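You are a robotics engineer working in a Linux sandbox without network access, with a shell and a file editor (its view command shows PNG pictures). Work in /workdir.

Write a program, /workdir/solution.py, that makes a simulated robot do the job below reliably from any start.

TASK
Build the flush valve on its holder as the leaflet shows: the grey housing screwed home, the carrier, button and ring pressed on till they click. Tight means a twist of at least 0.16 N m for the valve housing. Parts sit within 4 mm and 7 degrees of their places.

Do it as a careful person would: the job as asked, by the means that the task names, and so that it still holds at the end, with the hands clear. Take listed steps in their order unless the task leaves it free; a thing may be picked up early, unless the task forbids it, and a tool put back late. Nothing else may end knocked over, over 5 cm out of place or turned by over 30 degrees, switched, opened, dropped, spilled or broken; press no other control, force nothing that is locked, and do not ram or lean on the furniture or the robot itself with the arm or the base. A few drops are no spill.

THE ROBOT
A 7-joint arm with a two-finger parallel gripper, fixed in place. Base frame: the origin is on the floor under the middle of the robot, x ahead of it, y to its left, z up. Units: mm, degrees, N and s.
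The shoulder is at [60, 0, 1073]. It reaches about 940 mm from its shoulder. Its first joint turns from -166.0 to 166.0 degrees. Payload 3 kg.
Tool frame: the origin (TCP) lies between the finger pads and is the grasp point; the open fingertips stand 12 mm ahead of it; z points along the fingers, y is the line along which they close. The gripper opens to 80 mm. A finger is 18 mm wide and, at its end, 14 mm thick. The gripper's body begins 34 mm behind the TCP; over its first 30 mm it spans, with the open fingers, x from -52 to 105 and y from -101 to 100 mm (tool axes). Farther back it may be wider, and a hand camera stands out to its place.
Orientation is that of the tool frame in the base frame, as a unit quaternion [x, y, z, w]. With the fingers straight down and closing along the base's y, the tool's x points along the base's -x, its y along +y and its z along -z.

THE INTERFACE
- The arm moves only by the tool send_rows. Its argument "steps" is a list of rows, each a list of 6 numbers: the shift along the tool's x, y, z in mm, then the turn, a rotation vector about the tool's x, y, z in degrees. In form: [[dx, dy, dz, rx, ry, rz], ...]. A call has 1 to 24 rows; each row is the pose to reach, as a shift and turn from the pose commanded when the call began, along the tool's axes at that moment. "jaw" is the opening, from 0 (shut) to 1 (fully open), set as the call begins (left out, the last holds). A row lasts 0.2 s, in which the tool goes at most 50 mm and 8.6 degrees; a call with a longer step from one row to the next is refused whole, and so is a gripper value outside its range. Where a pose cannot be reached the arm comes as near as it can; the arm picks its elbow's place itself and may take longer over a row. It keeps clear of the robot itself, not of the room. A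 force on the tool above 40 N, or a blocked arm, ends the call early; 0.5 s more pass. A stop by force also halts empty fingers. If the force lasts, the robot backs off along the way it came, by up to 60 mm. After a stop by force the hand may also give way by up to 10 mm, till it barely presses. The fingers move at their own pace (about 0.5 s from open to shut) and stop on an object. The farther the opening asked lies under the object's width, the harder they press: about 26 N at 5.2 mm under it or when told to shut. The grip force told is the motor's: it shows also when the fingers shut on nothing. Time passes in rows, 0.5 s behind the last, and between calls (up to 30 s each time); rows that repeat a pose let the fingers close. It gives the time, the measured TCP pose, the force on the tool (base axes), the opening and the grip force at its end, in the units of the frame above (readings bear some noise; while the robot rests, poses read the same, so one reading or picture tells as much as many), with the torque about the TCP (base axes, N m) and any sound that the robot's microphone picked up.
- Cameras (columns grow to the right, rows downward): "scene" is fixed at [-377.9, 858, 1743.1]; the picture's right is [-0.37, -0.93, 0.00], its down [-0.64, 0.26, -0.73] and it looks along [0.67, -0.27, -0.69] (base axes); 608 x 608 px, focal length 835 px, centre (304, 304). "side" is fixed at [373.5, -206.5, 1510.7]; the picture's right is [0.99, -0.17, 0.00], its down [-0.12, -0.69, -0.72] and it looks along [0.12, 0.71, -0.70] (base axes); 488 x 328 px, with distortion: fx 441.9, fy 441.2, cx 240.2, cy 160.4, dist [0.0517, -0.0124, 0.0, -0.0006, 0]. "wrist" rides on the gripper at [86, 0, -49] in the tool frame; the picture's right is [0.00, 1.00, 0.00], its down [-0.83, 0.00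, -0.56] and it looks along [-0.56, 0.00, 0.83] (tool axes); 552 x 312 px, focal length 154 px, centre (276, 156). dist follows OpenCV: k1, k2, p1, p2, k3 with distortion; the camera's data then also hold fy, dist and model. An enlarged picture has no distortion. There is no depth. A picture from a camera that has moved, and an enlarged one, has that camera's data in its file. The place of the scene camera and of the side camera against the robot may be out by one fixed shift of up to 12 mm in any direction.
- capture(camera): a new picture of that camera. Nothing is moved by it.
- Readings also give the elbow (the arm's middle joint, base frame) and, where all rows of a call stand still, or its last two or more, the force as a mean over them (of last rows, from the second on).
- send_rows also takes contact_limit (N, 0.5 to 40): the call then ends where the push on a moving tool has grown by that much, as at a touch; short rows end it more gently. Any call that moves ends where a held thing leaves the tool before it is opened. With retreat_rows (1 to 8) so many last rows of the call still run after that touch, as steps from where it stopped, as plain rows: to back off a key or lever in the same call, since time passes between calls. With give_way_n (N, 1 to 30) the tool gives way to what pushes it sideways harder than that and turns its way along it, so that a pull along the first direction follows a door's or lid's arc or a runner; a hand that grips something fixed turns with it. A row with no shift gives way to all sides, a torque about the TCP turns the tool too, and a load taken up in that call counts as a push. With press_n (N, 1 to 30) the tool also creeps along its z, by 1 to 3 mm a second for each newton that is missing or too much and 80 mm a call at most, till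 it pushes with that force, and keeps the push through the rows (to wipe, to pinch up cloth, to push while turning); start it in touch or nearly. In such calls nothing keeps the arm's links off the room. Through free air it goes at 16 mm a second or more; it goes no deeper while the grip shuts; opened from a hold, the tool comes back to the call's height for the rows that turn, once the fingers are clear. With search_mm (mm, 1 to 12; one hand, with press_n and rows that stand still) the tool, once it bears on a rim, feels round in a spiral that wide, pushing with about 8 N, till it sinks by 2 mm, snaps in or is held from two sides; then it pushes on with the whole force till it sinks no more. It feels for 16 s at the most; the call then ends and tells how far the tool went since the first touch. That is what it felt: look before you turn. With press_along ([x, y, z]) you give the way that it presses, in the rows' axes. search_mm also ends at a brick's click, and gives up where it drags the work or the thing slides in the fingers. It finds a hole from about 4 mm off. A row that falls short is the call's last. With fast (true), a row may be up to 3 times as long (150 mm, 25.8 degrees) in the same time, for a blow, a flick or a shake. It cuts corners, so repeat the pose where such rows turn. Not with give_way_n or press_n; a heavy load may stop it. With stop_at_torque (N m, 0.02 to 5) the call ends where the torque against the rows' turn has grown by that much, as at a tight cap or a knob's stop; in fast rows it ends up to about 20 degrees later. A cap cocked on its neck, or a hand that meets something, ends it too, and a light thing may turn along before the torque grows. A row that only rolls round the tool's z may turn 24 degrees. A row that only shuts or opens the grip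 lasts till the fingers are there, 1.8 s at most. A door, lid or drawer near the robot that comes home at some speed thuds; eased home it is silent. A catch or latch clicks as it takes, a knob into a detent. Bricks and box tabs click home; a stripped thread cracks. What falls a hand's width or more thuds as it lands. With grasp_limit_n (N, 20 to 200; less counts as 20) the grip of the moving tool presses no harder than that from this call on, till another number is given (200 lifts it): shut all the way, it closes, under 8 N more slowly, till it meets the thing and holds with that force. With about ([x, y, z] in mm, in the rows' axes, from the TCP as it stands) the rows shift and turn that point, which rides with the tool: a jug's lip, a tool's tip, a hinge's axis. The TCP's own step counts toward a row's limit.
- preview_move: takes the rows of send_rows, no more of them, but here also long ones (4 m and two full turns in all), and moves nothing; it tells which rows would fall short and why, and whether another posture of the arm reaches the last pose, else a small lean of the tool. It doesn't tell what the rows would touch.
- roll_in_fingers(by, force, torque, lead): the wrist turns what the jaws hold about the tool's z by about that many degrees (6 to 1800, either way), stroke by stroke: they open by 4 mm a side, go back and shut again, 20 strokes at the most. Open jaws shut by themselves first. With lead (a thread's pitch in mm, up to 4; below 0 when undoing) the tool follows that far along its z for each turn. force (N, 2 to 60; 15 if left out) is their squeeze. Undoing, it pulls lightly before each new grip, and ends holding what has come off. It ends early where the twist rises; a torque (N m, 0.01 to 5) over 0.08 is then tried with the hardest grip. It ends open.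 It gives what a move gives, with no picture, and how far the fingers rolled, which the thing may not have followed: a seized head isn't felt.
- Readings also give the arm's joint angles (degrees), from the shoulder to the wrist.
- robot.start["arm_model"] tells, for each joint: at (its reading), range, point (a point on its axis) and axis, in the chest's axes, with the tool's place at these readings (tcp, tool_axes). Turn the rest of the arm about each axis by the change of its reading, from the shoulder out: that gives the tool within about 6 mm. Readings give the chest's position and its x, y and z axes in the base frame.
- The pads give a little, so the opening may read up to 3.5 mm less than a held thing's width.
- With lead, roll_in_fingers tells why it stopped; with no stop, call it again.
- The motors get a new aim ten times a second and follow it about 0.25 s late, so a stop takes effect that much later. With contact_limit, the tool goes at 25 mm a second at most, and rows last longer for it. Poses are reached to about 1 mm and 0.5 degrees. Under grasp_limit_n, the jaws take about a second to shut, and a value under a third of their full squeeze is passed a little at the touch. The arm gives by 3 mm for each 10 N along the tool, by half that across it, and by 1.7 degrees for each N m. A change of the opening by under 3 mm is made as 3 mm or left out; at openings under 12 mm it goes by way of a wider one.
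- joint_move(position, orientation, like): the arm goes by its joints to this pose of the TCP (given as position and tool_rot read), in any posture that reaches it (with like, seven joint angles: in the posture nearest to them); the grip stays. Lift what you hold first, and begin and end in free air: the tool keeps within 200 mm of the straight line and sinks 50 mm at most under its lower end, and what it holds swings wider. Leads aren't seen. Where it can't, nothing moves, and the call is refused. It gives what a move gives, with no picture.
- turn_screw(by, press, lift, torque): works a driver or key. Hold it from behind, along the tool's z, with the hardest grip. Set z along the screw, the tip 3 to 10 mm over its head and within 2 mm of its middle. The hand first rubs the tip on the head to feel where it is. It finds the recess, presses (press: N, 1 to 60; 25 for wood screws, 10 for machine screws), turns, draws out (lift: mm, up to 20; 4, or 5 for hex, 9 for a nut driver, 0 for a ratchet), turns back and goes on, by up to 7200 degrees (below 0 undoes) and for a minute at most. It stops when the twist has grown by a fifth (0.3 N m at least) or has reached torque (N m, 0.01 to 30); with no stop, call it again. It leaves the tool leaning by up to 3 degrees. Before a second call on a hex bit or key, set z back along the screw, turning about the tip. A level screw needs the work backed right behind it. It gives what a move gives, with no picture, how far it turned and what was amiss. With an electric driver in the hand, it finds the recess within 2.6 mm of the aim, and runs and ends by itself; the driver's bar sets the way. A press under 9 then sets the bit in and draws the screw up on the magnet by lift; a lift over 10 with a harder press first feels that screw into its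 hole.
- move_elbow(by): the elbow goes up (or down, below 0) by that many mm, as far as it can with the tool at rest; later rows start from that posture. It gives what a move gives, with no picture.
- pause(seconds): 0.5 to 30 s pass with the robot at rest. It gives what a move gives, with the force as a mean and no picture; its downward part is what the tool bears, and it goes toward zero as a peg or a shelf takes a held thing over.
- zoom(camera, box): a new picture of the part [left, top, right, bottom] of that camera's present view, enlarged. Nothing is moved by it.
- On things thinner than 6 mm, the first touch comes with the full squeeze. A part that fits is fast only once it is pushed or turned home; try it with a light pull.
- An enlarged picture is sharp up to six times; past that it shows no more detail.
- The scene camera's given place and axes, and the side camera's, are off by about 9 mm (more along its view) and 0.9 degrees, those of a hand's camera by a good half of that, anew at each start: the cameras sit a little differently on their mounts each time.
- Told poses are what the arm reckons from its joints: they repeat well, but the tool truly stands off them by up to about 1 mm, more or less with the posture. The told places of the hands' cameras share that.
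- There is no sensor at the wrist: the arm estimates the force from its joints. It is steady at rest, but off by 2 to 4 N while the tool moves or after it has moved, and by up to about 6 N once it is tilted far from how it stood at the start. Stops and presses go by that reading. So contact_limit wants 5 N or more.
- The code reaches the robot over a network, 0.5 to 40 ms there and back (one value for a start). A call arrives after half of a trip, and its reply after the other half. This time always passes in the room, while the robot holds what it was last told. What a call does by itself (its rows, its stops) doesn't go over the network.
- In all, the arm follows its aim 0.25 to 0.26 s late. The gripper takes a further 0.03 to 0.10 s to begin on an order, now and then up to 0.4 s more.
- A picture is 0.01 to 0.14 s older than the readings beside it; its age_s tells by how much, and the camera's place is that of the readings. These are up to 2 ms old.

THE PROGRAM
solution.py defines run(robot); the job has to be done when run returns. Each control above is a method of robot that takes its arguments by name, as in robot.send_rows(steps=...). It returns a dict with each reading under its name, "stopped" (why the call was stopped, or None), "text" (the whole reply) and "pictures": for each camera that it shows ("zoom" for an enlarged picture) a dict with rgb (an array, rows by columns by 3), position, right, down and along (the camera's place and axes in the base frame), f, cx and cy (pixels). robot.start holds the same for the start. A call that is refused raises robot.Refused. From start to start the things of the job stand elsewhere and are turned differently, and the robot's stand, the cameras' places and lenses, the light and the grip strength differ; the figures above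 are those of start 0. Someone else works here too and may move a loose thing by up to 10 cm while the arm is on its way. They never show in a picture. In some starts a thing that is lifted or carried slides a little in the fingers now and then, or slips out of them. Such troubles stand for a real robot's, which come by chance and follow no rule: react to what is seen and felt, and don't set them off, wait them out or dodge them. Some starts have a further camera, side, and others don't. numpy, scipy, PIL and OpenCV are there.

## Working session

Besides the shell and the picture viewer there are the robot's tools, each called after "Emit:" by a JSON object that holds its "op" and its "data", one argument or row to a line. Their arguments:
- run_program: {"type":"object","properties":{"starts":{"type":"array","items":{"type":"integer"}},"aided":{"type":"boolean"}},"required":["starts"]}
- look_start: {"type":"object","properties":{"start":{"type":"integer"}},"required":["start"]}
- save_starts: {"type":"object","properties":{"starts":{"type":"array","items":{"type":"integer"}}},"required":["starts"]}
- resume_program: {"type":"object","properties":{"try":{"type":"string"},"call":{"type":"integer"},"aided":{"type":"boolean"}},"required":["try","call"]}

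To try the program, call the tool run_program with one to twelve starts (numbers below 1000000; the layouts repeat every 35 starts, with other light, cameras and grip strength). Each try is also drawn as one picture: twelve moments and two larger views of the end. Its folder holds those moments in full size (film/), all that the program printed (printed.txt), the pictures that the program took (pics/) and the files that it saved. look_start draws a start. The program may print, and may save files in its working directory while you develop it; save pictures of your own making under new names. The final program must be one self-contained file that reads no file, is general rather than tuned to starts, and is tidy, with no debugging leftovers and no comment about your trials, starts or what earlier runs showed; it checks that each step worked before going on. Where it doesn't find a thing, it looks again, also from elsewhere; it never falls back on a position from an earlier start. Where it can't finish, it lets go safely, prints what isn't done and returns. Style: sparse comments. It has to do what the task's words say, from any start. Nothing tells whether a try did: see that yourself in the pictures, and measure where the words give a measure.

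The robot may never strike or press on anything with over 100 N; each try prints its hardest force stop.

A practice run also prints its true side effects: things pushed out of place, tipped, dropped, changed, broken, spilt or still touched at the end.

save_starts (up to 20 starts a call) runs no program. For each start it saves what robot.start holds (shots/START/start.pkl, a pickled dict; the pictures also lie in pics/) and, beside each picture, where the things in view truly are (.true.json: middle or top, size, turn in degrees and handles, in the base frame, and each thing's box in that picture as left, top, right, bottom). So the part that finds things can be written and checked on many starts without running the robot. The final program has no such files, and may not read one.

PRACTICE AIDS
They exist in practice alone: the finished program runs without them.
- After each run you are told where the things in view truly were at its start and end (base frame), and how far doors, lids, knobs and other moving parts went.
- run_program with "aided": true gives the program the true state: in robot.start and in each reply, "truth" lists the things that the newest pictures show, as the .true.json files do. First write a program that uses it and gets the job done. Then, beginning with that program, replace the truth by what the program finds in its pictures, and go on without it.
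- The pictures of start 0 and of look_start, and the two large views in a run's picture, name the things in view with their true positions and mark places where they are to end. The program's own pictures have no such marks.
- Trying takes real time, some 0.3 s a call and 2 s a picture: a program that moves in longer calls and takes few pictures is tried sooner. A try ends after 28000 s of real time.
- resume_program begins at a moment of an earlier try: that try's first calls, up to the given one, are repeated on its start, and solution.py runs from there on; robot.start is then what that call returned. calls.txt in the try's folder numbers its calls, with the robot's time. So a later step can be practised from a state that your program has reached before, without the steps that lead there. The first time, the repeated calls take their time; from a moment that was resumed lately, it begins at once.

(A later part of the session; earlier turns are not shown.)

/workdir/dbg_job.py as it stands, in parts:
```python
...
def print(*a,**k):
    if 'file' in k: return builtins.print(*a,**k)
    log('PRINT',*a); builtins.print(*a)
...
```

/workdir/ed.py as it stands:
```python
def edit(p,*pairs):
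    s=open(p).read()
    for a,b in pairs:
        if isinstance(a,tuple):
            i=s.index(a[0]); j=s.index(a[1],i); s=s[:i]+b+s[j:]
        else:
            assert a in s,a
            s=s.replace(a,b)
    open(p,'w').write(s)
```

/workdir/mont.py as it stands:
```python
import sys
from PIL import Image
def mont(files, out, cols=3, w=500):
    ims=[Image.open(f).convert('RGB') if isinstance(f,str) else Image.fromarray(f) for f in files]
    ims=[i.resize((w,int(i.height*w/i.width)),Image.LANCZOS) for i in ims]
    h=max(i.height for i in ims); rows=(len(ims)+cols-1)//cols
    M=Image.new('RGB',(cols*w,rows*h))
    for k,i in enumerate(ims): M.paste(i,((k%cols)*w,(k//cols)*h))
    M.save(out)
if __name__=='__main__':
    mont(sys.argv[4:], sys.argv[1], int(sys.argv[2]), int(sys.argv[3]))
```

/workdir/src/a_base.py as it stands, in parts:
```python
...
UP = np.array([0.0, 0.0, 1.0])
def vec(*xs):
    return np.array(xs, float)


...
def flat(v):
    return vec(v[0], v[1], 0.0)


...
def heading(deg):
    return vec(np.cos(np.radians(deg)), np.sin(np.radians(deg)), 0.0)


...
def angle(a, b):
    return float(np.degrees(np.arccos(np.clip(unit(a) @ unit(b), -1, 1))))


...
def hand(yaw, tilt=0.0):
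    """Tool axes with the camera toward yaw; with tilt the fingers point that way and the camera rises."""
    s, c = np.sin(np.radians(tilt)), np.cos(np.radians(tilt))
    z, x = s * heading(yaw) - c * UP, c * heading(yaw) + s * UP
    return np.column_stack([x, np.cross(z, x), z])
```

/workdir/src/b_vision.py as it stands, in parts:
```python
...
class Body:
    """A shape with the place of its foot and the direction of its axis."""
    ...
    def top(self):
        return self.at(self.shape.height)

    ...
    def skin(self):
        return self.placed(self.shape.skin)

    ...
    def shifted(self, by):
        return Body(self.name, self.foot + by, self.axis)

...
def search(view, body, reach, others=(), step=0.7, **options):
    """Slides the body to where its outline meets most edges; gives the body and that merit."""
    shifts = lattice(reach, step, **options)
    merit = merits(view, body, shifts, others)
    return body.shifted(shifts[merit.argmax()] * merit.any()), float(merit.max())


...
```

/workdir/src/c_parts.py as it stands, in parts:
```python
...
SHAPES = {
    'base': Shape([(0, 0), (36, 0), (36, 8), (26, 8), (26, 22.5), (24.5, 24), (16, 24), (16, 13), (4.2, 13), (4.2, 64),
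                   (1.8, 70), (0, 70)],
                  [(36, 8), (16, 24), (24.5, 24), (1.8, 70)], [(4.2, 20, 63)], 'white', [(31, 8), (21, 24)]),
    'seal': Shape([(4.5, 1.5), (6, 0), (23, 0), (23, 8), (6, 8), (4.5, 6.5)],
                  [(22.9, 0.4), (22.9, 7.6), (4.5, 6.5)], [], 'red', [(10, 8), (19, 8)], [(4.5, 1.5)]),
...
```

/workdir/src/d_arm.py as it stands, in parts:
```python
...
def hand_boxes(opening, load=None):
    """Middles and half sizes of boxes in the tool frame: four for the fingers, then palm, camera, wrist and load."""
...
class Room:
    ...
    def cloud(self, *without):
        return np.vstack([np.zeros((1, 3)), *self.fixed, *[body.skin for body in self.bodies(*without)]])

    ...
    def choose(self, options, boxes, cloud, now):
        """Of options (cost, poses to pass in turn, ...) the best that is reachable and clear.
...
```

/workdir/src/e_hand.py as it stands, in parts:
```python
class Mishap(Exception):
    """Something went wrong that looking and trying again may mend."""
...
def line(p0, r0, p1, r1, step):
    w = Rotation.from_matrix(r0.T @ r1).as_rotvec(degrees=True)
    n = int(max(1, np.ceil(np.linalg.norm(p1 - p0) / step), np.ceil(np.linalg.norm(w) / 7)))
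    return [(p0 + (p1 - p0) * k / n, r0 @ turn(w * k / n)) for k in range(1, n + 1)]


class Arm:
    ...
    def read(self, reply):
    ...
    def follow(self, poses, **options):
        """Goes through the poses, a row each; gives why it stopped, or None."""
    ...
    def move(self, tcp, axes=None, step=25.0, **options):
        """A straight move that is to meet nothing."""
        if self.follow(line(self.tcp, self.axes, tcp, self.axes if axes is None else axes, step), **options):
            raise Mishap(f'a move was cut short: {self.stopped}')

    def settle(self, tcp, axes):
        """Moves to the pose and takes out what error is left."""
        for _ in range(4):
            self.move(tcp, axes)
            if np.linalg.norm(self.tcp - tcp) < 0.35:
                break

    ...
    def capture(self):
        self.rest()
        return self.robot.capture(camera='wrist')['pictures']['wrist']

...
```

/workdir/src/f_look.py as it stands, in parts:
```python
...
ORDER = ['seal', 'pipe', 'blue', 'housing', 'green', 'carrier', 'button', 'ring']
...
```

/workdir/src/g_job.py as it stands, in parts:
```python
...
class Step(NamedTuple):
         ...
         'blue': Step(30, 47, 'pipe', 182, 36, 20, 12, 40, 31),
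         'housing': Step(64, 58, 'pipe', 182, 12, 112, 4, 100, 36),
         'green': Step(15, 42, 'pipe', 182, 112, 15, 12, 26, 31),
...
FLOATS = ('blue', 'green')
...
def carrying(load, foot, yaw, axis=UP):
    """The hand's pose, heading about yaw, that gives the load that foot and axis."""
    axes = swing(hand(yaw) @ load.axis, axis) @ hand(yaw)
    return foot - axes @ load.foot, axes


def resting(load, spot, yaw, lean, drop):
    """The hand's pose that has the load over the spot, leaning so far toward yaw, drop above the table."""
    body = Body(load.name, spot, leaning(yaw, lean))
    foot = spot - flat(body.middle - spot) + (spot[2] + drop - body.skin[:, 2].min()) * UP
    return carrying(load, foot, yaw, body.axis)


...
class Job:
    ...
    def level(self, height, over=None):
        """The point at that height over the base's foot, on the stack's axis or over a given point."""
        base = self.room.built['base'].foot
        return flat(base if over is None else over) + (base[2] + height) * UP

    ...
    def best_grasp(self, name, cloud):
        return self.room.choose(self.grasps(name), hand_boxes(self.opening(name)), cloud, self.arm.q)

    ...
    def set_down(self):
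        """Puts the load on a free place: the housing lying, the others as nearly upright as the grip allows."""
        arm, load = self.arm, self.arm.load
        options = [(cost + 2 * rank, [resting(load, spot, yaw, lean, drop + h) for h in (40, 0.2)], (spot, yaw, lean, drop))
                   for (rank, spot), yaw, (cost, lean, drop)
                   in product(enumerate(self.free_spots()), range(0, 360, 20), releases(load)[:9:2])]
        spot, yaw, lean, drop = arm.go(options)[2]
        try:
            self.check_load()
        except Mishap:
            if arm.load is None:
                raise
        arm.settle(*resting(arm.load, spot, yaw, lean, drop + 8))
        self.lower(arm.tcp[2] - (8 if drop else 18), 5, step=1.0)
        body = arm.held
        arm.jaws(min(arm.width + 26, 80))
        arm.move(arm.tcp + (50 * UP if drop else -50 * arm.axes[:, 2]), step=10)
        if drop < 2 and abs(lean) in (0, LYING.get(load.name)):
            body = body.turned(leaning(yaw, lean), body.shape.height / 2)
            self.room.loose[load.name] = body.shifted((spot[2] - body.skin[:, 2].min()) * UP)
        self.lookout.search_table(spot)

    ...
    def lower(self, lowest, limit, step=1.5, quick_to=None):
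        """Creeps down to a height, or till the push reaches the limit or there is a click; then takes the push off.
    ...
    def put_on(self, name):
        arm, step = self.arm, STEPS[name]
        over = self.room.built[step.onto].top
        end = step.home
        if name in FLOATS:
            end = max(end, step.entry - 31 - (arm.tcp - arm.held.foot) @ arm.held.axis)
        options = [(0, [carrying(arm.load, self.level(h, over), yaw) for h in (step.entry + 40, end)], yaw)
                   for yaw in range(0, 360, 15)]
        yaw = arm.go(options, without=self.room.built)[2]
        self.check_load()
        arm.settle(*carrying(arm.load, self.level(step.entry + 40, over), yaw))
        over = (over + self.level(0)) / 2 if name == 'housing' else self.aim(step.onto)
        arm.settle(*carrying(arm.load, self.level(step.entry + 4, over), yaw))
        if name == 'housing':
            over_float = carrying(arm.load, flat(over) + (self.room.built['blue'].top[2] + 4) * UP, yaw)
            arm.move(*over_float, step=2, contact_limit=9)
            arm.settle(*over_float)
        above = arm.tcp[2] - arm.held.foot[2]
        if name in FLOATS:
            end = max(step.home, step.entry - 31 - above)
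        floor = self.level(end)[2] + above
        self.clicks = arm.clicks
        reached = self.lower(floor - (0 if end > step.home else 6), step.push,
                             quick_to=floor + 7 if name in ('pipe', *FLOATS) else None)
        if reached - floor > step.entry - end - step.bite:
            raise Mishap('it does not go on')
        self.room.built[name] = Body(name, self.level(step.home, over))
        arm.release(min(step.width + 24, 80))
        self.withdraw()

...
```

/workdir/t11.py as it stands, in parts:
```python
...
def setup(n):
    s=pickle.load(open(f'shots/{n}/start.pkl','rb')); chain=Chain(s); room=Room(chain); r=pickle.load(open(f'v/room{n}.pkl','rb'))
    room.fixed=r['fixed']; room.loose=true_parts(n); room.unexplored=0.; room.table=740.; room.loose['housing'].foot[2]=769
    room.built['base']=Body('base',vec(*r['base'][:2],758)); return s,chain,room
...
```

Emit:
{"op": "run_program", "data": {
  "starts": [126,127,128,129,130,125,107,112],
  "aided": true
}}

```text
start 126: the program ran to its end; ended at 1035 s after 880 calls; force stops 0; side effects: none; picture: runs/040_start126/film.png
truly, at the start (base frame, mm): valve seal middle [340.0, 537.0, 744.0], turned 118.0 degrees; overflow pipe middle [313.0, 618.0, 815.0], turned -119.0 degrees; large float middle [186.0, 613.0, 760.0], turned -100.0 degrees; small float middle [508.0, 349.0, 753.0], turned 121.0 degrees; valve housing middle [445.0, 646.0, 769.0], turned -156.0 degrees; button carrier middle [570.0, 556.0, 757.0], turned 147.0 degrees; half flush button middle [433.0, 289.0, 749.0], turned 148.0 degrees; full flush ring middle [673.0, 392.0, 746.0], turned -150.0 degrees
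truly, at the end (base frame, mm): valve seal middle [474.0, 474.0, 786.0], turned -139.0 degrees; overflow pipe middle [473.0, 473.0, 865.0], turned -152.0 degrees; large float middle [474.0, 473.0, 814.0], turned -119.0 degrees; small float middle [473.0, 473.0, 883.0], turned 77.0 degrees; valve housing middle [474.0, 474.0, 820.0], turned -119.0 degrees; button carrier middle [473.0, 473.0, 941.0], turned 131.0 degrees; half flush button middle [474.0, 473.0, 956.0], turned 126.0 degrees; full flush ring middle [474.0, 473.0, 954.0], turned -160.0 degrees
seal: the seal slipped out of the fingers
The flush valve is built.

start 127: the program ran to its end; ended at 2048 s after 1025 calls; force stops 0; side effects: none; picture: runs/040_start127/film.png
truly, at the start (base frame, mm): valve seal middle [241.0, 777.0, 744.0], turned -160.0 degrees; overflow pipe middle [227.0, 634.0, 815.0], turned 68.0 degrees; large float middle [279.0, 539.0, 760.0], turned -161.0 degrees; small float middle [472.0, 403.0, 753.0], turned 59.0 degrees; valve housing middle [615.0, 276.0, 769.0], turned 1.0 degrees; button carrier middle [315.0, 679.0, 757.0], turned -142.0 degrees; half flush button middle [698.0, 539.0, 749.0], turned -153.0 degrees; full flush ring middle [698.0, 375.0, 746.0], turned -112.0 degrees
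truly, at the end (base frame, mm): valve seal middle [241.0, 777.0, 744.0], turned -160.0 degrees; overflow pipe middle [227.0, 634.0, 815.0], turned 68.0 degrees; large float middle [279.0, 539.0, 760.0], turned -161.0 degrees; small float middle [472.0, 403.0, 753.0], turned 59.0 degrees; valve housing middle [615.0, 276.0, 769.0], turned 1.0 degrees; button carrier middle [315.0, 679.0, 757.0], turned -142.0 degrees; half flush button middle [781.0, 576.0, 749.0], turned -161.0 degrees; full flush ring middle [698.0, 375.0, 746.0], turned -112.0 degrees
button: it is not where it was
the button is nowhere to be seen. Not done: seal, overflow pipe, large float, housing, small float, carrier, button, ring

start 128: the program ran to its end; ended at 1014 s after 843 calls; force stops 4, the hardest at 58 N; side effects: none; picture: runs/040_start128/film.png
truly, at the start (base frame, mm): valve seal middle [349.0, 381.0, 744.0], turned 122.0 degrees; overflow pipe middle [371.0, 168.0, 815.0], turned -134.0 degrees; large float middle [485.0, 494.0, 760.0], turned 123.0 degrees; small float middle [638.0, 167.0, 753.0], turned 71.0 degrees; valve housing middle [507.0, 94.0, 769.0], turned 32.0 degrees; button carrier middle [479.0, 347.0, 757.0], turned 113.0 degrees; half flush button middle [789.0, 199.0, 749.0], turned -7.0 degrees; full flush ring middle [621.0, 60.0, 746.0], turned -8.0 degrees
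truly, at the end (base frame, mm): valve seal middle [510.0, 226.0, 786.0], turned 85.0 degrees; overflow pipe middle [312.0, 590.0, 759.0], turned 64.0 degrees; large float middle [356.0, 569.0, 763.0], turned 155.0 degrees; small float middle [261.0, 543.0, 753.0], turned 150.0 degrees; valve housing middle [509.0, 226.0, 820.0], turned -164.0 degrees; button carrier middle [479.0, 347.0, 757.0], turned 113.0 degrees; half flush button middle [789.0, 199.0, 749.0], turned -7.0 degrees; full flush ring middle [621.0, 60.0, 746.0], turned -8.0 degrees
small float: the small float slipped out of the fingers
small float: it is not where it was
housing: it does not go on
housing: a move was cut short: stopped in row 13: the force on the tool changed by as much as was asked; the commanded pose now lies on the row's line, as far along as the tool got
small float: the overflow pipe cannot be made out on the holder
small float: the overflow pipe cannot be made out on the holder
small float: a move was cut short: stopped in row 2: the force on the tool passed its limit at 44 N (the readings are from after the stop); the commanded pose is now the measured one
small float: the overflow pipe cannot be made out on the holder
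small float: a move was cut short: stopped in row 1: the force on the tool passed its limit at 58 N (the readings are from after the stop); the commanded pose is now the measured one
small float: the overflow pipe cannot be made out on the holder
small float: a move was cut short: stopped in row 1: the force on the tool passed its limit at 57 N (the readings are from after the stop); the commanded pose is now the measured one
small float: the overflow pipe cannot be made out on the holder
small float: a move was cut short: stopped in row 1: the force on the tool passed its limit at 58 N (the readings are from after the stop); the commanded pose is now the measured one
the small float could not be fitted. Not done: small float, carrier, button, ring

start 129: the program ran to its end; ended at 966 s after 819 calls; force stops 0; side effects: none; picture: runs/040_start129/film.png
truly, at the start (base frame, mm): valve seal middle [402.0, 321.0, 744.0], turned 59.0 degrees; overflow pipe middle [461.0, 661.0, 815.0], turned 143.0 degrees; large float middle [307.0, 417.0, 760.0], turned -89.0 degrees; small float middle [555.0, 498.0, 753.0], turned 5.0 degrees; valve housing middle [645.0, 280.0, 769.0], turned -177.0 degrees; button carrier middle [213.0, 538.0, 757.0], turned 84.0 degrees; half flush button middle [583.0, 407.0, 749.0], turned 160.0 degrees; full flush ring middle [479.0, 253.0, 746.0], turned 80.0 degrees
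truly, at the end (base frame, mm): valve seal middle [474.0, 403.0, 786.0], turned 31.0 degrees; overflow pipe middle [474.0, 403.0, 865.0], turned 69.0 degrees; large float middle [473.0, 403.0, 814.0], turned -112.0 degrees; small float middle [474.0, 403.0, 883.0], turned -36.0 degrees; valve housing middle [474.0, 403.0, 820.0], turned -148.0 degrees; button carrier middle [474.0, 403.0, 941.0], turned 37.0 degrees; half flush button middle [474.0, 403.0, 956.0], turned 141.0 degrees; full flush ring middle [474.0, 403.0, 954.0], turned 76.0 degrees
The flush valve is built.

start 130: the program ran to its end; ended at 1130 s after 943 calls; force stops 0; side effects: none; picture: runs/040_start130/film.png
truly, at the start (base frame, mm): valve seal middle [219.0, 797.0, 744.0], turned -48.0 degrees; overflow pipe middle [302.0, 738.0, 815.0], turned 48.0 degrees; large float middle [174.0, 693.0, 760.0], turned 160.0 degrees; small float middle [254.0, 528.0, 753.0], turned -75.0 degrees; valve housing middle [556.0, 453.0, 769.0], turned 133.0 degrees; button carrier middle [409.0, 702.0, 757.0], turned -66.0 degrees; half flush button middle [494.0, 348.0, 749.0], turned 57.0 degrees; full flush ring middle [524.0, 634.0, 746.0], turned 101.0 degrees
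truly, at the end (base frame, mm): valve seal middle [403.0, 545.0, 786.0], turned -120.0 degrees; overflow pipe middle [403.0, 544.0, 865.0], turned 50.0 degrees; large float middle [403.0, 544.0, 814.0], turned 143.0 degrees; small float middle [403.0, 545.0, 883.0], turned -93.0 degrees; valve housing middle [403.0, 544.0, 820.0], turned 82.0 degrees; button carrier middle [403.0, 544.0, 941.0], turned -39.0 degrees; half flush button middle [403.0, 544.0, 956.0], turned 47.0 degrees; full flush ring middle [403.0, 544.0, 954.0], turned 64.0 degrees
ring: the ring slipped out of the fingers
ring: the ring slipped out of the fingers
The flush valve is built.

start 125: the program ran to its end; ended at 897 s after 761 calls; force stops 0; side effects: none; picture: runs/040_start125/film.png
truly, at the start (base frame, mm): valve seal middle [410.0, 301.0, 744.0], turned -48.0 degrees; overflow pipe middle [553.0, 509.0, 815.0], turned 138.0 degrees; large float middle [235.0, 436.0, 760.0], turned -103.0 degrees; small float middle [357.0, 473.0, 753.0], turned 65.0 degrees; valve housing middle [545.0, 232.0, 769.0], turned -40.0 degrees; button carrier middle [306.0, 596.0, 757.0], turned -111.0 degrees; half flush button middle [638.0, 401.0, 749.0], turned 11.0 degrees; full flush ring middle [627.0, 294.0, 746.0], turned 170.0 degrees
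truly, at the end (base frame, mm): valve seal middle [474.0, 403.0, 786.0], turned -59.0 degrees; overflow pipe middle [474.0, 404.0, 865.0], turned 137.0 degrees; large float middle [474.0, 403.0, 814.0], turned -98.0 degrees; small float middle [474.0, 404.0, 883.0], turned 68.0 degrees; valve housing middle [474.0, 403.0, 820.0], turned -157.0 degrees; button carrier middle [474.0, 404.0, 941.0], turned -162.0 degrees; half flush button middle [474.0, 403.0, 956.0], turned 22.0 degrees; full flush ring middle [474.0, 403.0, 954.0], turned -122.0 degrees
The flush valve is built.

start 107: the program ran to its end; ended at 934 s after 790 calls; force stops 0; side effects: none; picture: runs/040_start107/film.png
truly, at the start (base frame, mm): valve seal middle [99.0, 617.0, 744.0], turned -112.0 degrees; overflow pipe middle [164.0, 654.0, 815.0], turned 139.0 degrees; large float middle [241.0, 667.0, 760.0], turned -46.0 degrees; small float middle [494.0, 572.0, 753.0], turned 24.0 degrees; valve housing middle [461.0, 385.0, 769.0], turned -48.0 degrees; button carrier middle [306.0, 752.0, 757.0], turned -150.0 degrees; half flush button middle [564.0, 340.0, 749.0], turned 24.0 degrees; full flush ring middle [387.0, 315.0, 746.0], turned 15.0 degrees
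truly, at the end (base frame, mm): valve seal middle [368.0, 510.0, 786.0], turned -152.0 degrees; overflow pipe middle [368.0, 509.0, 865.0], turned 131.0 degrees; large float middle [367.0, 509.0, 814.0], turned -31.0 degrees; small float middle [367.0, 509.0, 883.0], turned 12.0 degrees; valve housing middle [368.0, 509.0, 820.0], turned -119.0 degrees; button carrier middle [368.0, 509.0, 941.0], turned 168.0 degrees; half flush button middle [368.0, 509.0, 956.0], turned 20.0 degrees; full flush ring middle [368.0, 509.0, 954.0], turned -14.0 degrees
The flush valve is built.

start 112: the program ran to its end; ended at 1197 s after 965 calls; force stops 0; side effects: none; picture: runs/040_start112/film.png
truly, at the start (base frame, mm): valve seal middle [235.0, 515.0, 744.0], turned -81.0 degrees; overflow pipe middle [472.0, 622.0, 815.0], turned -49.0 degrees; large float middle [139.0, 644.0, 760.0], turned 83.0 degrees; small float middle [572.0, 422.0, 753.0], turned -10.0 degrees; valve housing middle [313.0, 606.0, 769.0], turned -180.0 degrees; button carrier middle [202.0, 414.0, 757.0], turned -45.0 degrees; half flush button middle [550.0, 597.0, 749.0], turned 41.0 degrees; full flush ring middle [820.0, 455.0, 746.0], turned 112.0 degrees
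truly, at the end (base frame, mm): valve seal middle [451.0, 470.0, 786.0], turned -93.0 degrees; overflow pipe middle [450.0, 470.0, 865.0], turned -44.0 degrees; large float middle [450.0, 469.0, 814.0], turned 32.0 degrees; small float middle [450.0, 470.0, 883.0], turned 14.0 degrees; valve housing middle [450.0, 470.0, 820.0], turned 45.0 degrees; button carrier middle [450.0, 470.0, 941.0], turned -86.0 degrees; half flush button middle [450.0, 470.0, 956.0], turned 31.0 degrees; full flush ring middle [450.0, 470.0, 954.0], turned 58.0 degrees
small float: it is not where it was
The flush valve is built.
```

```bash
cd /workdir; cut -c1-215 runs/040_start128/log.txt | grep -v "housing_height" | head -75
```

```text
[42s 53r #52] search_table [] {'housing': ([507.0, 95.0, 769.0], [0.5, -0.8, 0.0])}
[81s 76r #79] explore mount [ 1.11  0.34 -0.82 -0.08 -0.3   0.32] base [509.33 226.71 758.13] {'blue': [486.0, 496.0], 'green': [638.0, 168.0], 'seal': [349.0, 382.0], 'housing': [507.0, 95.0], 'pipe': [372.0, 169.0
[91s 86r #87] sight green [637.81 167.02 753.13] moved [ 0.14 -0.84 -0.  ] 1.0
[96s 89r #91] sight green [637.83 167.01 753.13] moved [ 0.02 -0.01  0.  ] 1.0
[104s 94r #100] check_load green [ 0.77 -0.06 27.29] [ -1.41   0.41 -57.28] 0.98 w 40.9
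[104s 94r #100] grasp green direct True w 40.9 ff 32.8 tilt 0 [ 20.9  32.4  -4.7 115.6   4.9  31.9  41.7]
[106s 96r #101]    ! send_rows [639.8, 168.8, 884.8] [21.6, 23.8, -5.5, 115.6, 3.7, 40.6, 42.5] stopped in row 4: the held thing left the tool; the commanded pose is now the measured one {}
[106s 96r #101] PRINT small float: the small float slipped out of the fingers
[140s 120r #135] locate green [637.46 163.34 753.13] True (3, 0.97, array([637.29, 162.92, 752.8 ]), array([-0., -0.,  1.]))
[140s 120r #135] search_table [] {'housing': ([507.0, 95.0, 769.0], [0.5, -0.8, 0.0])}
[153s 128r #143] PRINT small float: it is not where it was
[191s 161r #179] locate green [695.42 159.1  753.13] True (3, 0.97, array([695.09, 158.38, 753.03]), array([-0., -0.,  1.]))
[191s 161r #179] search_table [] {'housing': ([507.0, 95.0, 769.0], [0.5, -0.8, 0.0])}
[210s 174r #188] sight seal [349.02 381.62 744.13] moved [-0.15 -0.53 -0.  ] 0.99
[214s 177r #192] sight seal [349.12 381.48 744.13] moved [ 0.1  -0.14  0.  ] 1.0
[222s 183r #201] check_load seal [-0.02 -0.11 12.73] [ -0.54   0.56 -57.29] 1.0 w 42.6
[222s 183r #201] grasp seal direct True w 42.6 ff 32.6 tilt 1 [  50.1   21.     2.3  140.8   -2.7   17.7 -163.4]
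[229s 190r #206] check_load seal [ 0.07 -0.05 12.56] [ -0.33   0.07 -57.3 ] 1.0 w 42.6
[232s 193r #211] aim base [-0.09  0.1  70.  ] 0.96
[285s 248r #259] lower 830.6:0 829.3:-1 827.7:-1 826.1:0 824.7:1 824.0:3 823.0:4 822.6:7 821.5:6 820.8:8 819.2:9 818.1:9 816.4:8 814.9:8 813.6:10 812.2:9 810.7:9 809.0:8 807.4:8 806.2:9 804.5:8 802.9:9 801.7:9 800.3
[292s 251r #264] inspect seal -0.6129340670951251 0.93 [ 0.48  0.11 24.  ]
[318s 282r #284] lower 793.1:0 791.8:0 790.5:2 790.4:6 790.4:9 790.3:13 790.2:16 790.2:20 790.1:23 790.1:26 790.1:31 790.3:9 drift [ 0.2 -0.4] F [-1.78 -1.43  9.  ]
[320s 284r #285] press ('seal', np.float64(-0.6129340670951251), 29) -0.03 0
[328s 290r #293] sight pipe [371.67 168.42 815.13] moved [-0.03 -0.52  0.  ] 0.97
[332s 292r #297] sight pipe [371.85 168.43 815.13] moved [0.18 0.02 0.  ] 0.97
[340s 298r #306] check_load pipe [  0.77   0.03 131.57] [ -0.46   0.07 -57.3 ] 0.96 w 25.3
[340s 298r #306] grasp pipe direct True w 25.3 ff 32.8 tilt 0 [  38.9  -16.4  -12.   163.8   -6.1   32.4 -161. ]
[345s 304r #310] check_load pipe [ -0.41   0.22 131.38] [ -0.46  -0.08 -57.3 ] 0.93 w 25.3
[348s 307r #315] aim seal [ 1.78  0.13 32.  ] 0.84
[370s 330r #333] lower 795.3:1 794.0:1 792.0:1 790.9:1 790.4:3 790.4:6 790.3:10 790.3:13 790.3:17 790.3:19 789.8:23 790.0:8 drift [0.8 0.3] F [-1.32 -1.08  8.18]
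[376s 334r #338] inspect pipe -1.420262727555155 0.93 [-1.98 -0.41 32.  ]
[384s 339r #346] sight blue [485.02 494.15 760.13] moved [-1.3  -1.36 -0.  ] 0.92
[389s 341r #350] sight blue [485.33 494.08 760.12] moved [ 0.3  -0.07 -0.  ] 0.87
[396s 347r #359] check_load blue [ 0.39 -0.04 41.62] [ -0.82  -0.   -57.29] 1.0 w 44.8
[396s 347r #359] grasp blue direct True w 44.8 ff 33.0 tilt 0 [  49.5   37.3   -0.2  103.6    0.1   39.  -134.9]
[403s 354r #364] check_load blue [ 0.69  0.21 45.37] [ -1.13  -0.48 -57.29] 1.0 w 44.8
[406s 357r #369] aim pipe [ -0.89  -0.29 182.  ] 0.96
[425s 386r #381] lower 870.2:0 868.5:0 866.7:0 865.5:1 864.2:0 drift [-0.2 -0.7] F [ 1.28 -1.03  0.18]
[430s 389r #386] inspect blue -0.6048321514157351 0.99 [-1.15 -0.45 36.  ]
[440s 395r #395] sight housing [507.32  94.14 769.13] moved [ 0.14 -0.52  0.  ] 0.88
[446s 398r #399] sight housing [506.3   93.46 769.13] moved [-1.02 -0.67  0.  ] 0.89
[454s 405r #408] check_load housing [-76.4   -1.54  -1.06] [57.29  1.14  0.07] 0.97 w 58.1
[454s 405r #408] grasp housing direct True w 58.1 ff 32.8 tilt 7 [  21.2   18.8  -11.1  138.9    1.8   29.2 -115.3]
[464s 415r #414] check_load housing [-75.61  -1.81  -1.4 ] [57.28  1.39  0.11] 0.99 w 58.1
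[489s 445r #432] lower 837.8:4 837.8:1 drift [ 0.2 -0.4] F [-1.58  1.58  1.43]
[489s 445r #432] PRINT housing: it does not go on
[504s 481r #441] check_load housing [-75.88  -0.64  -1.18] [57.3   0.43  0.39] 0.96 w 57.6
[519s 506r #451]    ! send_rows [507.8, 227.1, 954.0] [13.3, 58.5, 4.2, 64.2, 28.3, 143.5, 26.5] stopped in row 13: the force on the tool changed by as much as was asked; the commanded pose now lies on the row's lin
[519s 506r #451] PRINT housing: a move was cut short: stopped in row 13: the force on the tool changed by as much as was asked; the commanded pose now lies on the row's line, as far along as the tool got
[534s 536r #460] check_load housing [-75.82  -0.1    2.6 ] [57.24  0.03 -2.54] 1.0 w 57.6
[549s 551r #475] lower 775.4:-0 773.9:-0 773.5:-1 772.4:-0 771.4:0 770.1:-0 769.8:1 769.7:2 769.7:5 769.7:3 drift [0.6 0.4] F [ 0.13 -0.26  2.66]
[552s 553r #477] search_table [] {'housing': ([260.0, 545.0, 769.0], [-1.0, 0.0, 0.0])}
[552s 553r #477] set_down [232.2 544.9 818.9]
[556s 556r #483] sight housing [262.06 544.   768.69] moved [ 1.71 -0.92  0.  ] 0.71
[562s 559r #487] sight housing [261.82 543.02 768.69] moved [-0.25 -0.98  0.  ] 0.72
[568s 566r #493] check_load housing [-75.85   0.84  -1.39] [57.3  -0.63  0.18] 0.98 w 58.0
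[568s 566r #493] grasp housing direct True w 58.0 ff 32.7 tilt 1 [ 70.2  28.7   1.8 122.1  -0.9  29.2  74.2]
[580s 580r #500] check_load housing [-75.83   0.6   -1.41] [57.3  -0.46  0.18] 0.96 w 58.0
[649s 639r #557] lower 837.0:-2 835.6:-1 834.3:-2 832.2:-2 831.4:-3 829.6:-3 828.3:-2 826.6:-2 825.0:-2 824.0:-2 821.7:-3 820.9:-2 819.3:-3 817.6:-3 816.6:-2 814.9:-1 813.1:-2 812.0:-2 810.4:-2 808.9:-2 807.2:-2 805
[835s 772r #683]    ! send_rows [509.8, 224.9, 847.8] [-6.5, 40.2, 8.8, 120.6, 75.0, 89.9, 20.2] stopped in row 8: the torque grew by the amount asked; the commanded pose is now the measured one {}
[846s 780r #693]    ! send_rows [511.9, 221.5, 848.0] [-5.3, 45.1, 8.5, 110.2, 62.4, 96.7, 24.9] stopped in row 4: the torque grew by the amount asked; the commanded pose is now the measured one {}
[863s 790r #706] sight green [694.85 158.25 753.03] moved [-0.24 -0.13 -0.  ] 0.99
[868s 793r #710] sight green [695.12 158.24 753.03] moved [ 0.27 -0.01  0.  ] 0.99
[874s 798r #717] check_load green [ 0.2   0.07 26.9 ] [ -0.65  -0.35 -57.3 ] 0.97 w 40.3
[874s 798r #717] grasp green direct True w 40.3 ff 32.8 tilt 0 [ 15.7  39.3  -1.9 102.6   2.2  38.  -16.1]
[880s 806r #721] check_load green [ 0.44  0.01 26.81] [ -1.37  -0.14 -57.28] 1.0 w 40.3
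[883s 809r #726] PRINT small float: the overflow pipe cannot be made out on the holder
[888s 814r #732] check_load green [ 0.3   0.03 26.9 ] [ -1.31  -0.21 -57.28] 0.96 w 40.3
[891s 817r #737] PRINT small float: the overflow pipe cannot be made out on the holder
[903s 827r #746] check_load green [ 0.04  0.07 27.08] [ -0.96  -0.53 -57.29] 0.99 w 40.3
[904s 829r #747]    ! send_rows [261.0, 550.3, 793.7] [62.1, 32.2, 7.3, 119.7, -7.2, 26.8, -65.4] stopped in row 2: the force on the tool passed its limit at 44 N (the readings are from after the stop); the commande
[904s 829r #747] PRINT small float: a move was cut short: stopped in row 2: the force on the tool passed its limit at 44 N (the readings are from after the stop); the commanded pose is now the measured one
[914s 842r #754] check_load green [ 0.49 -0.23 26.98] [ -2.38   0.42 -57.25] 0.99 w 40.1
[917s 845r #759] PRINT small float: the overflow pipe cannot be made out on the holder
[928s 857r #767] check_load green [ 0.24 -0.39 27.18] [ -2.03   1.37 -57.25] 1.0 w 40.1
```

```bash
cd /workdir && cut -c1-190 runs/040_start127/log.txt | head -24; grep -c locate runs/040_start127/log.txt; grep -E "locate button \[7[5-9]" runs/040_start127/log.txt | cut -c1-190; cat showv.py
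```

```text
[45s 54r #55] search_table [] {'housing': ([614.0, 277.0, 769.0], [0.0, -1.0, 0.0])}
[84s 75r #83] explore mount [ 1.42 -1.77 -1.39  0.42 -0.35 -0.31] base [508.91 509.17 757.63] {'blue': [279.0, 540.0], 'green': [472.0, 403.0], 'seal': [240.0, 778.0], 'housing': [614.0, 277
[108s 98r #95] PRINT button: it is not where it was
[123s 115r #112] locate button [780.45 577.47 748.33] False None
[154s 161r #131] locate button [563.   447.25 747.68] False (3, 0.3, array([564.96, 452.65, 748.6 ]), array([-0.61,  0.79, -0.07]))
[200s 203r #150] locate button [447.   563.25 747.68] False (3, 0.21, array([446.6 , 562.96, 752.2 ]), array([-0.68, -0.69, -0.23]))
[244s 243r #169] locate button [595.   499.25 747.68] False (3, 0.11, array([587.38, 491.87, 749.7 ]), array([ 0.69, -0.72, -0.12]))
[296s 292r #199] locate button [519.   423.25 747.68] False (3, 0.11, array([525.63, 434.04, 752.96]), array([-0.43,  0.9 ,  0.04]))
[344s 334r #217] locate button [655.   223.25 747.68] False (3, 0.24, array([636.77, 217.45, 751.21]), array([ 0.2 , -0.97, -0.16]))
[390s 372r #237] locate button [347.   671.25 747.68] False (3, 0.19, array([343.17, 674.83, 751.52]), array([ 0.59, -0.75, -0.3 ]))
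[429s 413r #254] locate button [423.   527.25 747.68] False (3, 0.07, array([434.  , 518.31, 750.56]), array([0.7 , 0.71, 0.02]))
[486s 464r #285] locate button [499.   595.25 747.68] False (3, 0.12, array([513.61, 587.  , 752.05]), array([-0.63, -0.67, -0.38]))
[537s 508r #306] locate button [527.   463.25 747.68] False (3, 0.03, array([522.07, 475.88, 751.44]), array([ 0.31, -0.72, -0.61]))
[580s 543r #324] locate button [483.   543.25 747.68] False (3, 0.04, array([469.05, 555.74, 753.83]), array([-0.61,  0.65,  0.46]))
[620s 568r #345] locate button [779.   563.25 747.68] False (3, 0.04, array([469.05, 555.74, 753.83]), array([-0.61,  0.65,  0.46]))
[647s 608r #363] locate button [467.   463.25 747.68] False (3, 0.08, array([480.83, 473.26, 749.6 ]), array([ 0.66,  0.74, -0.11]))
[697s 655r #383] locate button [723.   355.25 747.68] False (3, 0.0, array([704.28, 372.43, 752.4 ]), array([ 0.73, -0.48, -0.48]))
[764s 711r #419] locate button [487.   439.25 747.68] False (3, 0.15, array([495.7 , 424.79, 750.39]), array([-0.66, -0.69,  0.3 ]))
[813s 753r #440] locate button [583.   327.25 747.68] False (3, 0.31, array([594.36, 312.97, 753.53]), array([0.99, 0.02, 0.14]))
[848s 776r #458] locate button [767.   571.25 747.68] False (3, 0.31, array([594.36, 312.97, 753.53]), array([0.99, 0.02, 0.14]))
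[876s 817r #477] locate button [563.   491.25 747.68] False (3, 0.11, array([574.8 , 487.47, 752.13]), array([-0.69,  0.69, -0.2 ]))
[936s 865r #508] locate button [651.   307.25 747.68] False (3, 0.22, array([636.54, 317.01, 755.37]), array([-0.49, -0.84,  0.24]))
[978s 902r #527] locate button [651.   263.25 747.68] False (3, 0.32, array([636.43, 268.63, 753.3 ]), array([-1.  , -0.03, -0.06]))
[1021s 949r #547] locate button [263.   639.25 747.68] False (3, 0.23, array([247.6 , 638.86, 752.77]), array([ 0.72,  0.21, -0.67]))
41
[123s 115r #112] locate button [780.45 577.47 748.33] False None
[620s 568r #345] locate button [779.   563.25 747.68] False (3, 0.04, array([469.05, 555.74, 753.83]), array([-0.61,  0.65,  0.46]))
[848s 776r #458] locate button [767.   571.25 747.68] False (3, 0.31, array([594.36, 312.97, 753.53]), array([0.99, 0.02, 0.14]))
[1107s 1023r #587] locate button [780.37 577.37 748.33] False (3, 0.17, array([565.41, 519.41, 752.39]), array([-0.61, -0.61, -0.5 ]))
import pickle,sys
from mont import mont
o=pickle.load(open(sys.argv[1]+'/views.pkl','rb'))
if len(sys.argv)>2: o=[v for v in o if any(k in v['tag'] for k in sys.argv[2:])]
print([v['tag'] for v in o])
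mont([v['rgb'] for v in o],'v/a.png',4 if len(o)>6 else 3,480 if len(o)>6 else 552)
```

```bash
cd /workdir && awk '$1>=424 && $1<=442' runs/040_start128/calls.txt | tr '\n' ';'; cat > solution.py <<'E'
import cv2, numpy as np
from scipy.spatial.transform import Rotation as R
def run(robot):
    r=robot.start; print('start',r['position'],r['force'],r.get('mean force'),r['wrist_torque'],r['width'])
    ax=R.from_quat(r['tool_rot']).as_matrix()
    ims=[robot.capture(camera='wrist')['pictures']['wrist']['rgb']]
    for k in range(14):
        r=robot.send_rows(steps=[[*map(float,ax.T@np.array([0,0,-1.5])),0,0,0]]*3)
        print(r['position'],r.get('mean force'),r['wrist_torque'],r['width'])
        if r['mean force'][2]>14: break
    ims.append(robot.capture(camera='wrist')['pictures']['wrist']['rgb'])
    cv2.imwrite('probe.png',np.hstack(ims)[...,::-1])
E
```

```text
424 481.4 s send_rows;425 483.1 s send_rows;426 483.8 s send_rows;427 484.6 s send_rows;428 485.3 s send_rows;429 486.0 s send_rows;430 487.1 s pause;431 488.2 s send_rows;432 489.3 s send_rows;433 490.4 s pause;434 494.3 s send_rows;435 495.7 s send_rows;436 498.8 s send_rows;437 500.7 s send_rows;438 502.0 s joint_move;439 503.0 s send_rows;440 504.0 s pause;441 504.0 s zoom;442 504.9 s send_rows;
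```

Emit:
{"op": "resume_program", "data": {
  "try": "040_start128",
  "call": 430
}}

```text
start 128: the program ran to its end; ended at 503 s after 16 calls; force stops 0; side effects: fv cage is still touched; picture: runs/041_start128/film.png
truly, at the start (base frame, mm): valve seal middle [349.0, 381.0, 744.0], turned 122.0 degrees; overflow pipe middle [371.0, 168.0, 815.0], turned -134.0 degrees; large float middle [485.0, 494.0, 760.0], turned 123.0 degrees; small float middle [638.0, 167.0, 753.0], turned 71.0 degrees; valve housing middle [507.0, 94.0, 769.0], turned 32.0 degrees; button carrier middle [479.0, 347.0, 757.0], turned 113.0 degrees; half flush button middle [789.0, 199.0, 749.0], turned -7.0 degrees; full flush ring middle [621.0, 60.0, 746.0], turned -8.0 degrees
truly, at the end (base frame, mm): valve seal middle [510.0, 226.0, 786.0], turned 85.0 degrees; overflow pipe middle [509.0, 226.0, 865.0], turned -147.0 degrees; large float middle [508.0, 226.0, 814.0], turned 122.0 degrees; small float middle [695.0, 158.0, 753.0], turned 55.0 degrees; valve housing middle [508.0, 225.0, 865.0], turned 32.0 degrees; button carrier middle [479.0, 347.0, 757.0], turned 113.0 degrees; half flush button middle [789.0, 199.0, 749.0], turned -7.0 degrees; full flush ring middle [621.0, 60.0, 746.0], turned -8.0 degrees; flush valve leaflet middle [837.0, 435.0, 873.0], turned -49.0 degrees
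start [508.8, 225.7, 913.6] [-0.8, 1.1, -1.1] [-0.79, 1.02, -1.18] [-0.79, -0.29, 0.02] 57.6
[509.1, 225.9, 913.3] [-1.22, 1.09, 4.53] [-0.64, -0.31, 0.1] 57.6
[509.6, 226.2, 913.4] [-2.26, 1.91, 7.73] [-0.73, -0.24, 0.07] 57.6
[509.6, 225.9, 913.1] [-2.69, 2.43, 10.31] [-0.69, -0.27, 0.05] 57.6
[509.8, 226.3, 911.7] [-3.28, 1.48, 12.22] [-0.65, -0.27, 0.16] 57.6
[509.3, 226.0, 911.4] [-2.85, 1.29, 13.06] [-0.54, -0.41, 0.13] 57.6
[509.0, 225.4, 904.2] [-1.0, 1.53, -1.61] [-0.64, -0.34, 0.05] 57.6
[509.1, 225.5, 902.8] [-1.54, 0.51, -1.71] [-0.71, -0.37, 0.21] 57.6
[508.9, 225.3, 901.4] [-1.47, 0.8, -1.77] [-0.8, -0.23, 0.18] 57.6
[508.9, 225.5, 899.8] [-1.27, 0.23, -1.26] [-0.74, -0.25, 0.28] 57.6
[509.1, 225.5, 898.7] [-2.29, 1.1, -0.97] [-0.58, -0.37, 0.36] 57.6
[509.1, 225.6, 897.0] [-2.0, 0.62, -2.0] [-0.73, -0.43, 0.32] 57.6
[508.9, 225.5, 895.8] [-1.74, 0.69, -1.31] [-0.64, -0.37, 0.27] 57.6
[508.9, 225.6, 894.2] [-0.75, 0.55, -1.09] [-0.75, -0.35, 0.26] 57.6
[508.9, 225.6, 892.3] [-0.52, 0.72, -1.35] [-0.68, -0.31, 0.21] 57.6
```

```bash
cd /workdir && python3 - <<'E'
from ed import edit
edit('src/g_job.py',
("Step(64, 58, 'pipe', 182, 12, 112, 4, 100, 36)","Step(64, 58, 'pipe', 182, 12, 99, 22, 100, 36)"),
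("""            over_float = carrying(arm.load, flat(over) + (self.room.built['blue'].top[2] + 4) * UP, yaw)
            arm.move(*over_float, step=2, contact_limit=9)
            arm.settle(*over_float)
""","""            pipe_under_lid = carrying(arm.load, self.level(step.entry - 90, over), yaw)
            arm.move(*pipe_under_lid, step=2, contact_limit=9)
            arm.settle(*pipe_under_lid)
"""),
("""        reached = self.lower(floor - (0 if end > step.home else 6), step.push,
                             quick_to=floor + 7 if name in ('pipe', *FLOATS) else None)
        if reached - floor > step.entry - end - step.bite:
            raise Mishap('it does not go on')
""","""        spare = 24 if name == 'housing' else 0 if end > step.home else -6
        reached = self.lower(floor + spare, step.push, quick_to=floor + 7 if name in ('pipe', *FLOATS) else None)
        if reached - floor > step.entry - end - step.bite:
            raise Mishap('it does not go on')
        if name == 'housing':
            self.lower(floor - 6, 4)    # only lightly onto its thread
"""),
("for h in (40, 0.2)]","for h in (70, 0.2)]"),
("""        arm.settle(*resting(arm.load, spot, yaw, lean, drop + 8))
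""","""        low = resting(arm.load, spot, yaw, lean, drop + 8)
        if arm.follow(line(arm.tcp, arm.axes, *low, 4), contact_limit=12):
            self.room.fixed.append(Body('housing', spot).skin)
            raise Mishap('something is in the way on the table')
        arm.settle(*low)
"""))
E
cat t11.py | head -30
```

```text
from dev import *
def setup(n):
    s=pickle.load(open(f'shots/{n}/start.pkl','rb')); chain=Chain(s); room=Room(chain); r=pickle.load(open(f'v/room{n}.pkl','rb'))
    room.fixed=r['fixed']; room.loose=true_parts(n); room.unexplored=0.; room.table=740.; room.loose['housing'].foot[2]=769
    room.built['base']=Body('base',vec(*r['base'][:2],758)); return s,chain,room
if __name__=='__main__':
  s,chain,room=setup(7); b=room.loose['ring']; az=bearing(b.middle-chain.shoulder)
  print(chain.low,chain.high)
  for tilt in (30,37,45,52,60,70):
    for sgn in (1,-1):
      best=None
      for r in np.arange(820,960,3):
        foot=flat(chain.shoulder)+r*heading(az)+740*UP; t=tilt*sgn; R=hand(az+(180 if sgn<0 else 0),t)
        pad=vec(-np.clip(t/5,-9,9),0,12); tcp=foot+UP*(3+(9-abs(pad[0]))*np.sin(np.radians(tilt)))-R@pad
        q=chain.seeds(tcp); q,ok=chain.solve(np.tile(tcp,(len(q),1)),np.tile(R,(len(q),1,1)),q,rounds=80)
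        g=room.arm_gaps(q,np.zeros((1,3))); good=ok&(g>0)
        if good.any():
            i=np.argmax(np.where(good,q[:,3],-1)); 
            if q[i,3]>=30: r30=r
            best=(r,q[i].round(),round(g[i]),round(room.hand_gaps(tcp[None],R[None],hand_boxes(74),np.zeros((1,3)))[0]))
      print(tilt,sgn,r30,best)
```

View /workdir/runs/040_start127/film/11_2048s.png

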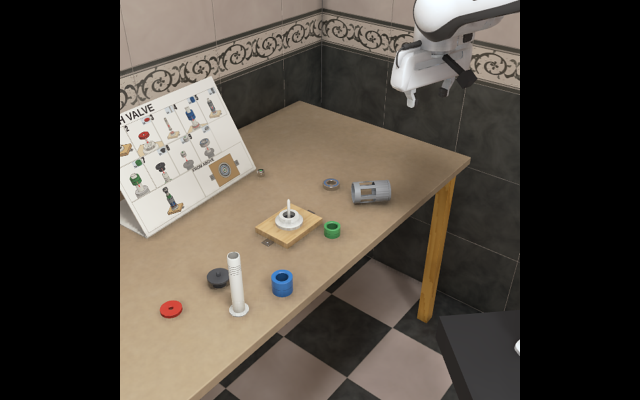

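```bash
cd /workdir && grep -l "not where it was" runs/0{29,3,4}*/log.txt 2>/dev/null | while read f; do python3 - "$f" <<'E'
import sys,re,ast,numpy as np
L=open(sys.argv[1]).read().split('\n')
i=[k for k,l in enumerate(L) if 'not where it was' in l][0]
ex=[l for l in L if ' explore ' in l][0]; d=ast.literal_eval(ex[ex.index('{'):])
m=[re.search(r'locate (\w+) .*True.*?array\(\[\s*([-\d.]+)\s*,\s*([-\d.]+)',l) for l in L[i:i+12]]; m=[x for x in m if x]
ng=sum(' grasp ' in l for l in L[:i])
if m:
    n=m[0][1]; p=np.array([float(m[0][2]),float(m[0][3])]); o=np.array(d[n])
    print(sys.argv[1][5:-8],n,'grasps before',ng,'moved',(p-o).round(),round(np.linalg.norm(p-o)),'radius',round(np.linalg.norm(o-(60,0))),'->',round(np.linalg.norm(p-(60,0))))
E
done
cat > t24.py <<'E'
from t11 import *
from multiprocessing import Pool
def views_ok(room,chain,name,point,q):
    extent=SHAPES[name].extent; yaws=[]
    for _ in range(3):
        options=[]
        for yaw,lift,(tilt,ahead) in product(range(0,360,20),range(0,241,40),LOOKS):
            apart=min([angle(heading(yaw),heading(o)) for o in yaws]+[90])
            tcp=point+lift*UP-hand(yaw,tilt)@vec(ahead,0,60+extent)
            if apart>35: options.append(((90-apart)/3+lift/8+(tilt-ahead)/10,[(tcp,hand(yaw,tilt))],yaw))
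        c=room.choose(options,hand_boxes(80),room.cloud(),q)
        if c is None: break
        yaws.append(c[0][2])
    return len(yaws)
LOOKS=((0,10),(0,-50),(25,0))
def one(n):
    s,chain,room0=setup(n); rng=np.random.default_rng(n)
    class R: start=dict(s,stopped=None); Refused=Exception
    job=Job(R); room=job.room; room.__dict__.update({k:v for k,v in room0.__dict__.items() if k!='chain'})
    out=[]; board=cKDTree(room.fixed[0][room.fixed[0][:,2]<790][:,:2])
    for name in ORDER:
        b0=room.loose[name]
        for k in range(8):
            d=rng.uniform(55,100)*heading(45*k+rng.uniform(0,45)); b=b0.shifted(d); r=np.linalg.norm(flat(b.middle-chain.shoulder))
            if board.query(b.skin[:,:2])[0].min()<5: continue
            if r<780: out.append((n,name,r,True,3)); continue
            room.loose[name]=b; room.unexplored=0.
            g=job.best_grasp(name,room.cloud(*room.loose)) is not None
            del room.loose[name]; room.unexplored=2*b.shape.extent
            out.append((n,name,r,g,views_ok(room,chain,name,b.middle,job.arm.q) if g else -1))
        room.loose[name]=b0
    return out
if __name__=='__main__':
    res=sum(Pool(2).map(one,range(20)),[])
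    print(len(res),'ungraspable',sum(not r[3] for r in res),sorted((round(r[2]),r[1]) for r in res if not r[3]))
    print('blind',[(r[0],r[1],round(r[2]),r[4]) for r in res if r[3] and r[4]<2]); print('two',sum(r[4]==2 for r in res))
E
OMP_NUM_THREADS=1 OPENBLAS_NUM_THREADS=1 timeout 570 python3 t24.py
```

```text
029_start49 carrier grasps before 5 moved [-30.  49.] 57 radius 708 -> 740
030_start72 blue grasps before 3 moved [ -3. -93.] 93 radius 691 -> 602
030_start79 button grasps before 0 moved [ 35. -84.] 92 radius 655 -> 611
030_start85 ring grasps before 0 moved [48. 73.] 87 radius 803 -> 878
031_start73 ring grasps before 9 moved [-86. -39.] 95 radius 728 -> 634
031_start74 housing grasps before 5 moved [14. 66.] 67 radius 439 -> 493
031_start81 carrier grasps before 0 moved [-20.  52.] 55 radius 727 -> 755
032_start109 button grasps before 8 moved [-65. -35.] 73 radius 450 -> 391
032_start110 blue grasps before 4 moved [-42. -52.] 67 radius 686 -> 633
040_start112 green grasps before 0 moved [35. 86.] 93 radius 663 -> 746
040_start128 green grasps before 1 moved [ 57. -10.] 58 radius 602 -> 655
1237 ungraspable 15 [(780, 'seal'), (790, 'button'), (790, 'button'), (900, 'seal'), (903, 'blue'), (905, 'blue'), (909, 'blue'), (909, 'button'), (920, 'ring'), (924, 'ring'), (928, 'ring'), (930, 'pipe'), (938, 'seal'), (945, 'seal'), (947, 'ring')]
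blind [(6, 'pipe', 913, 1), (12, 'housing', 931, 1), (12, 'housing', 904, 1), (15, 'ring', 893, 1), (18, 'seal', 890, 1)]
two 10
```

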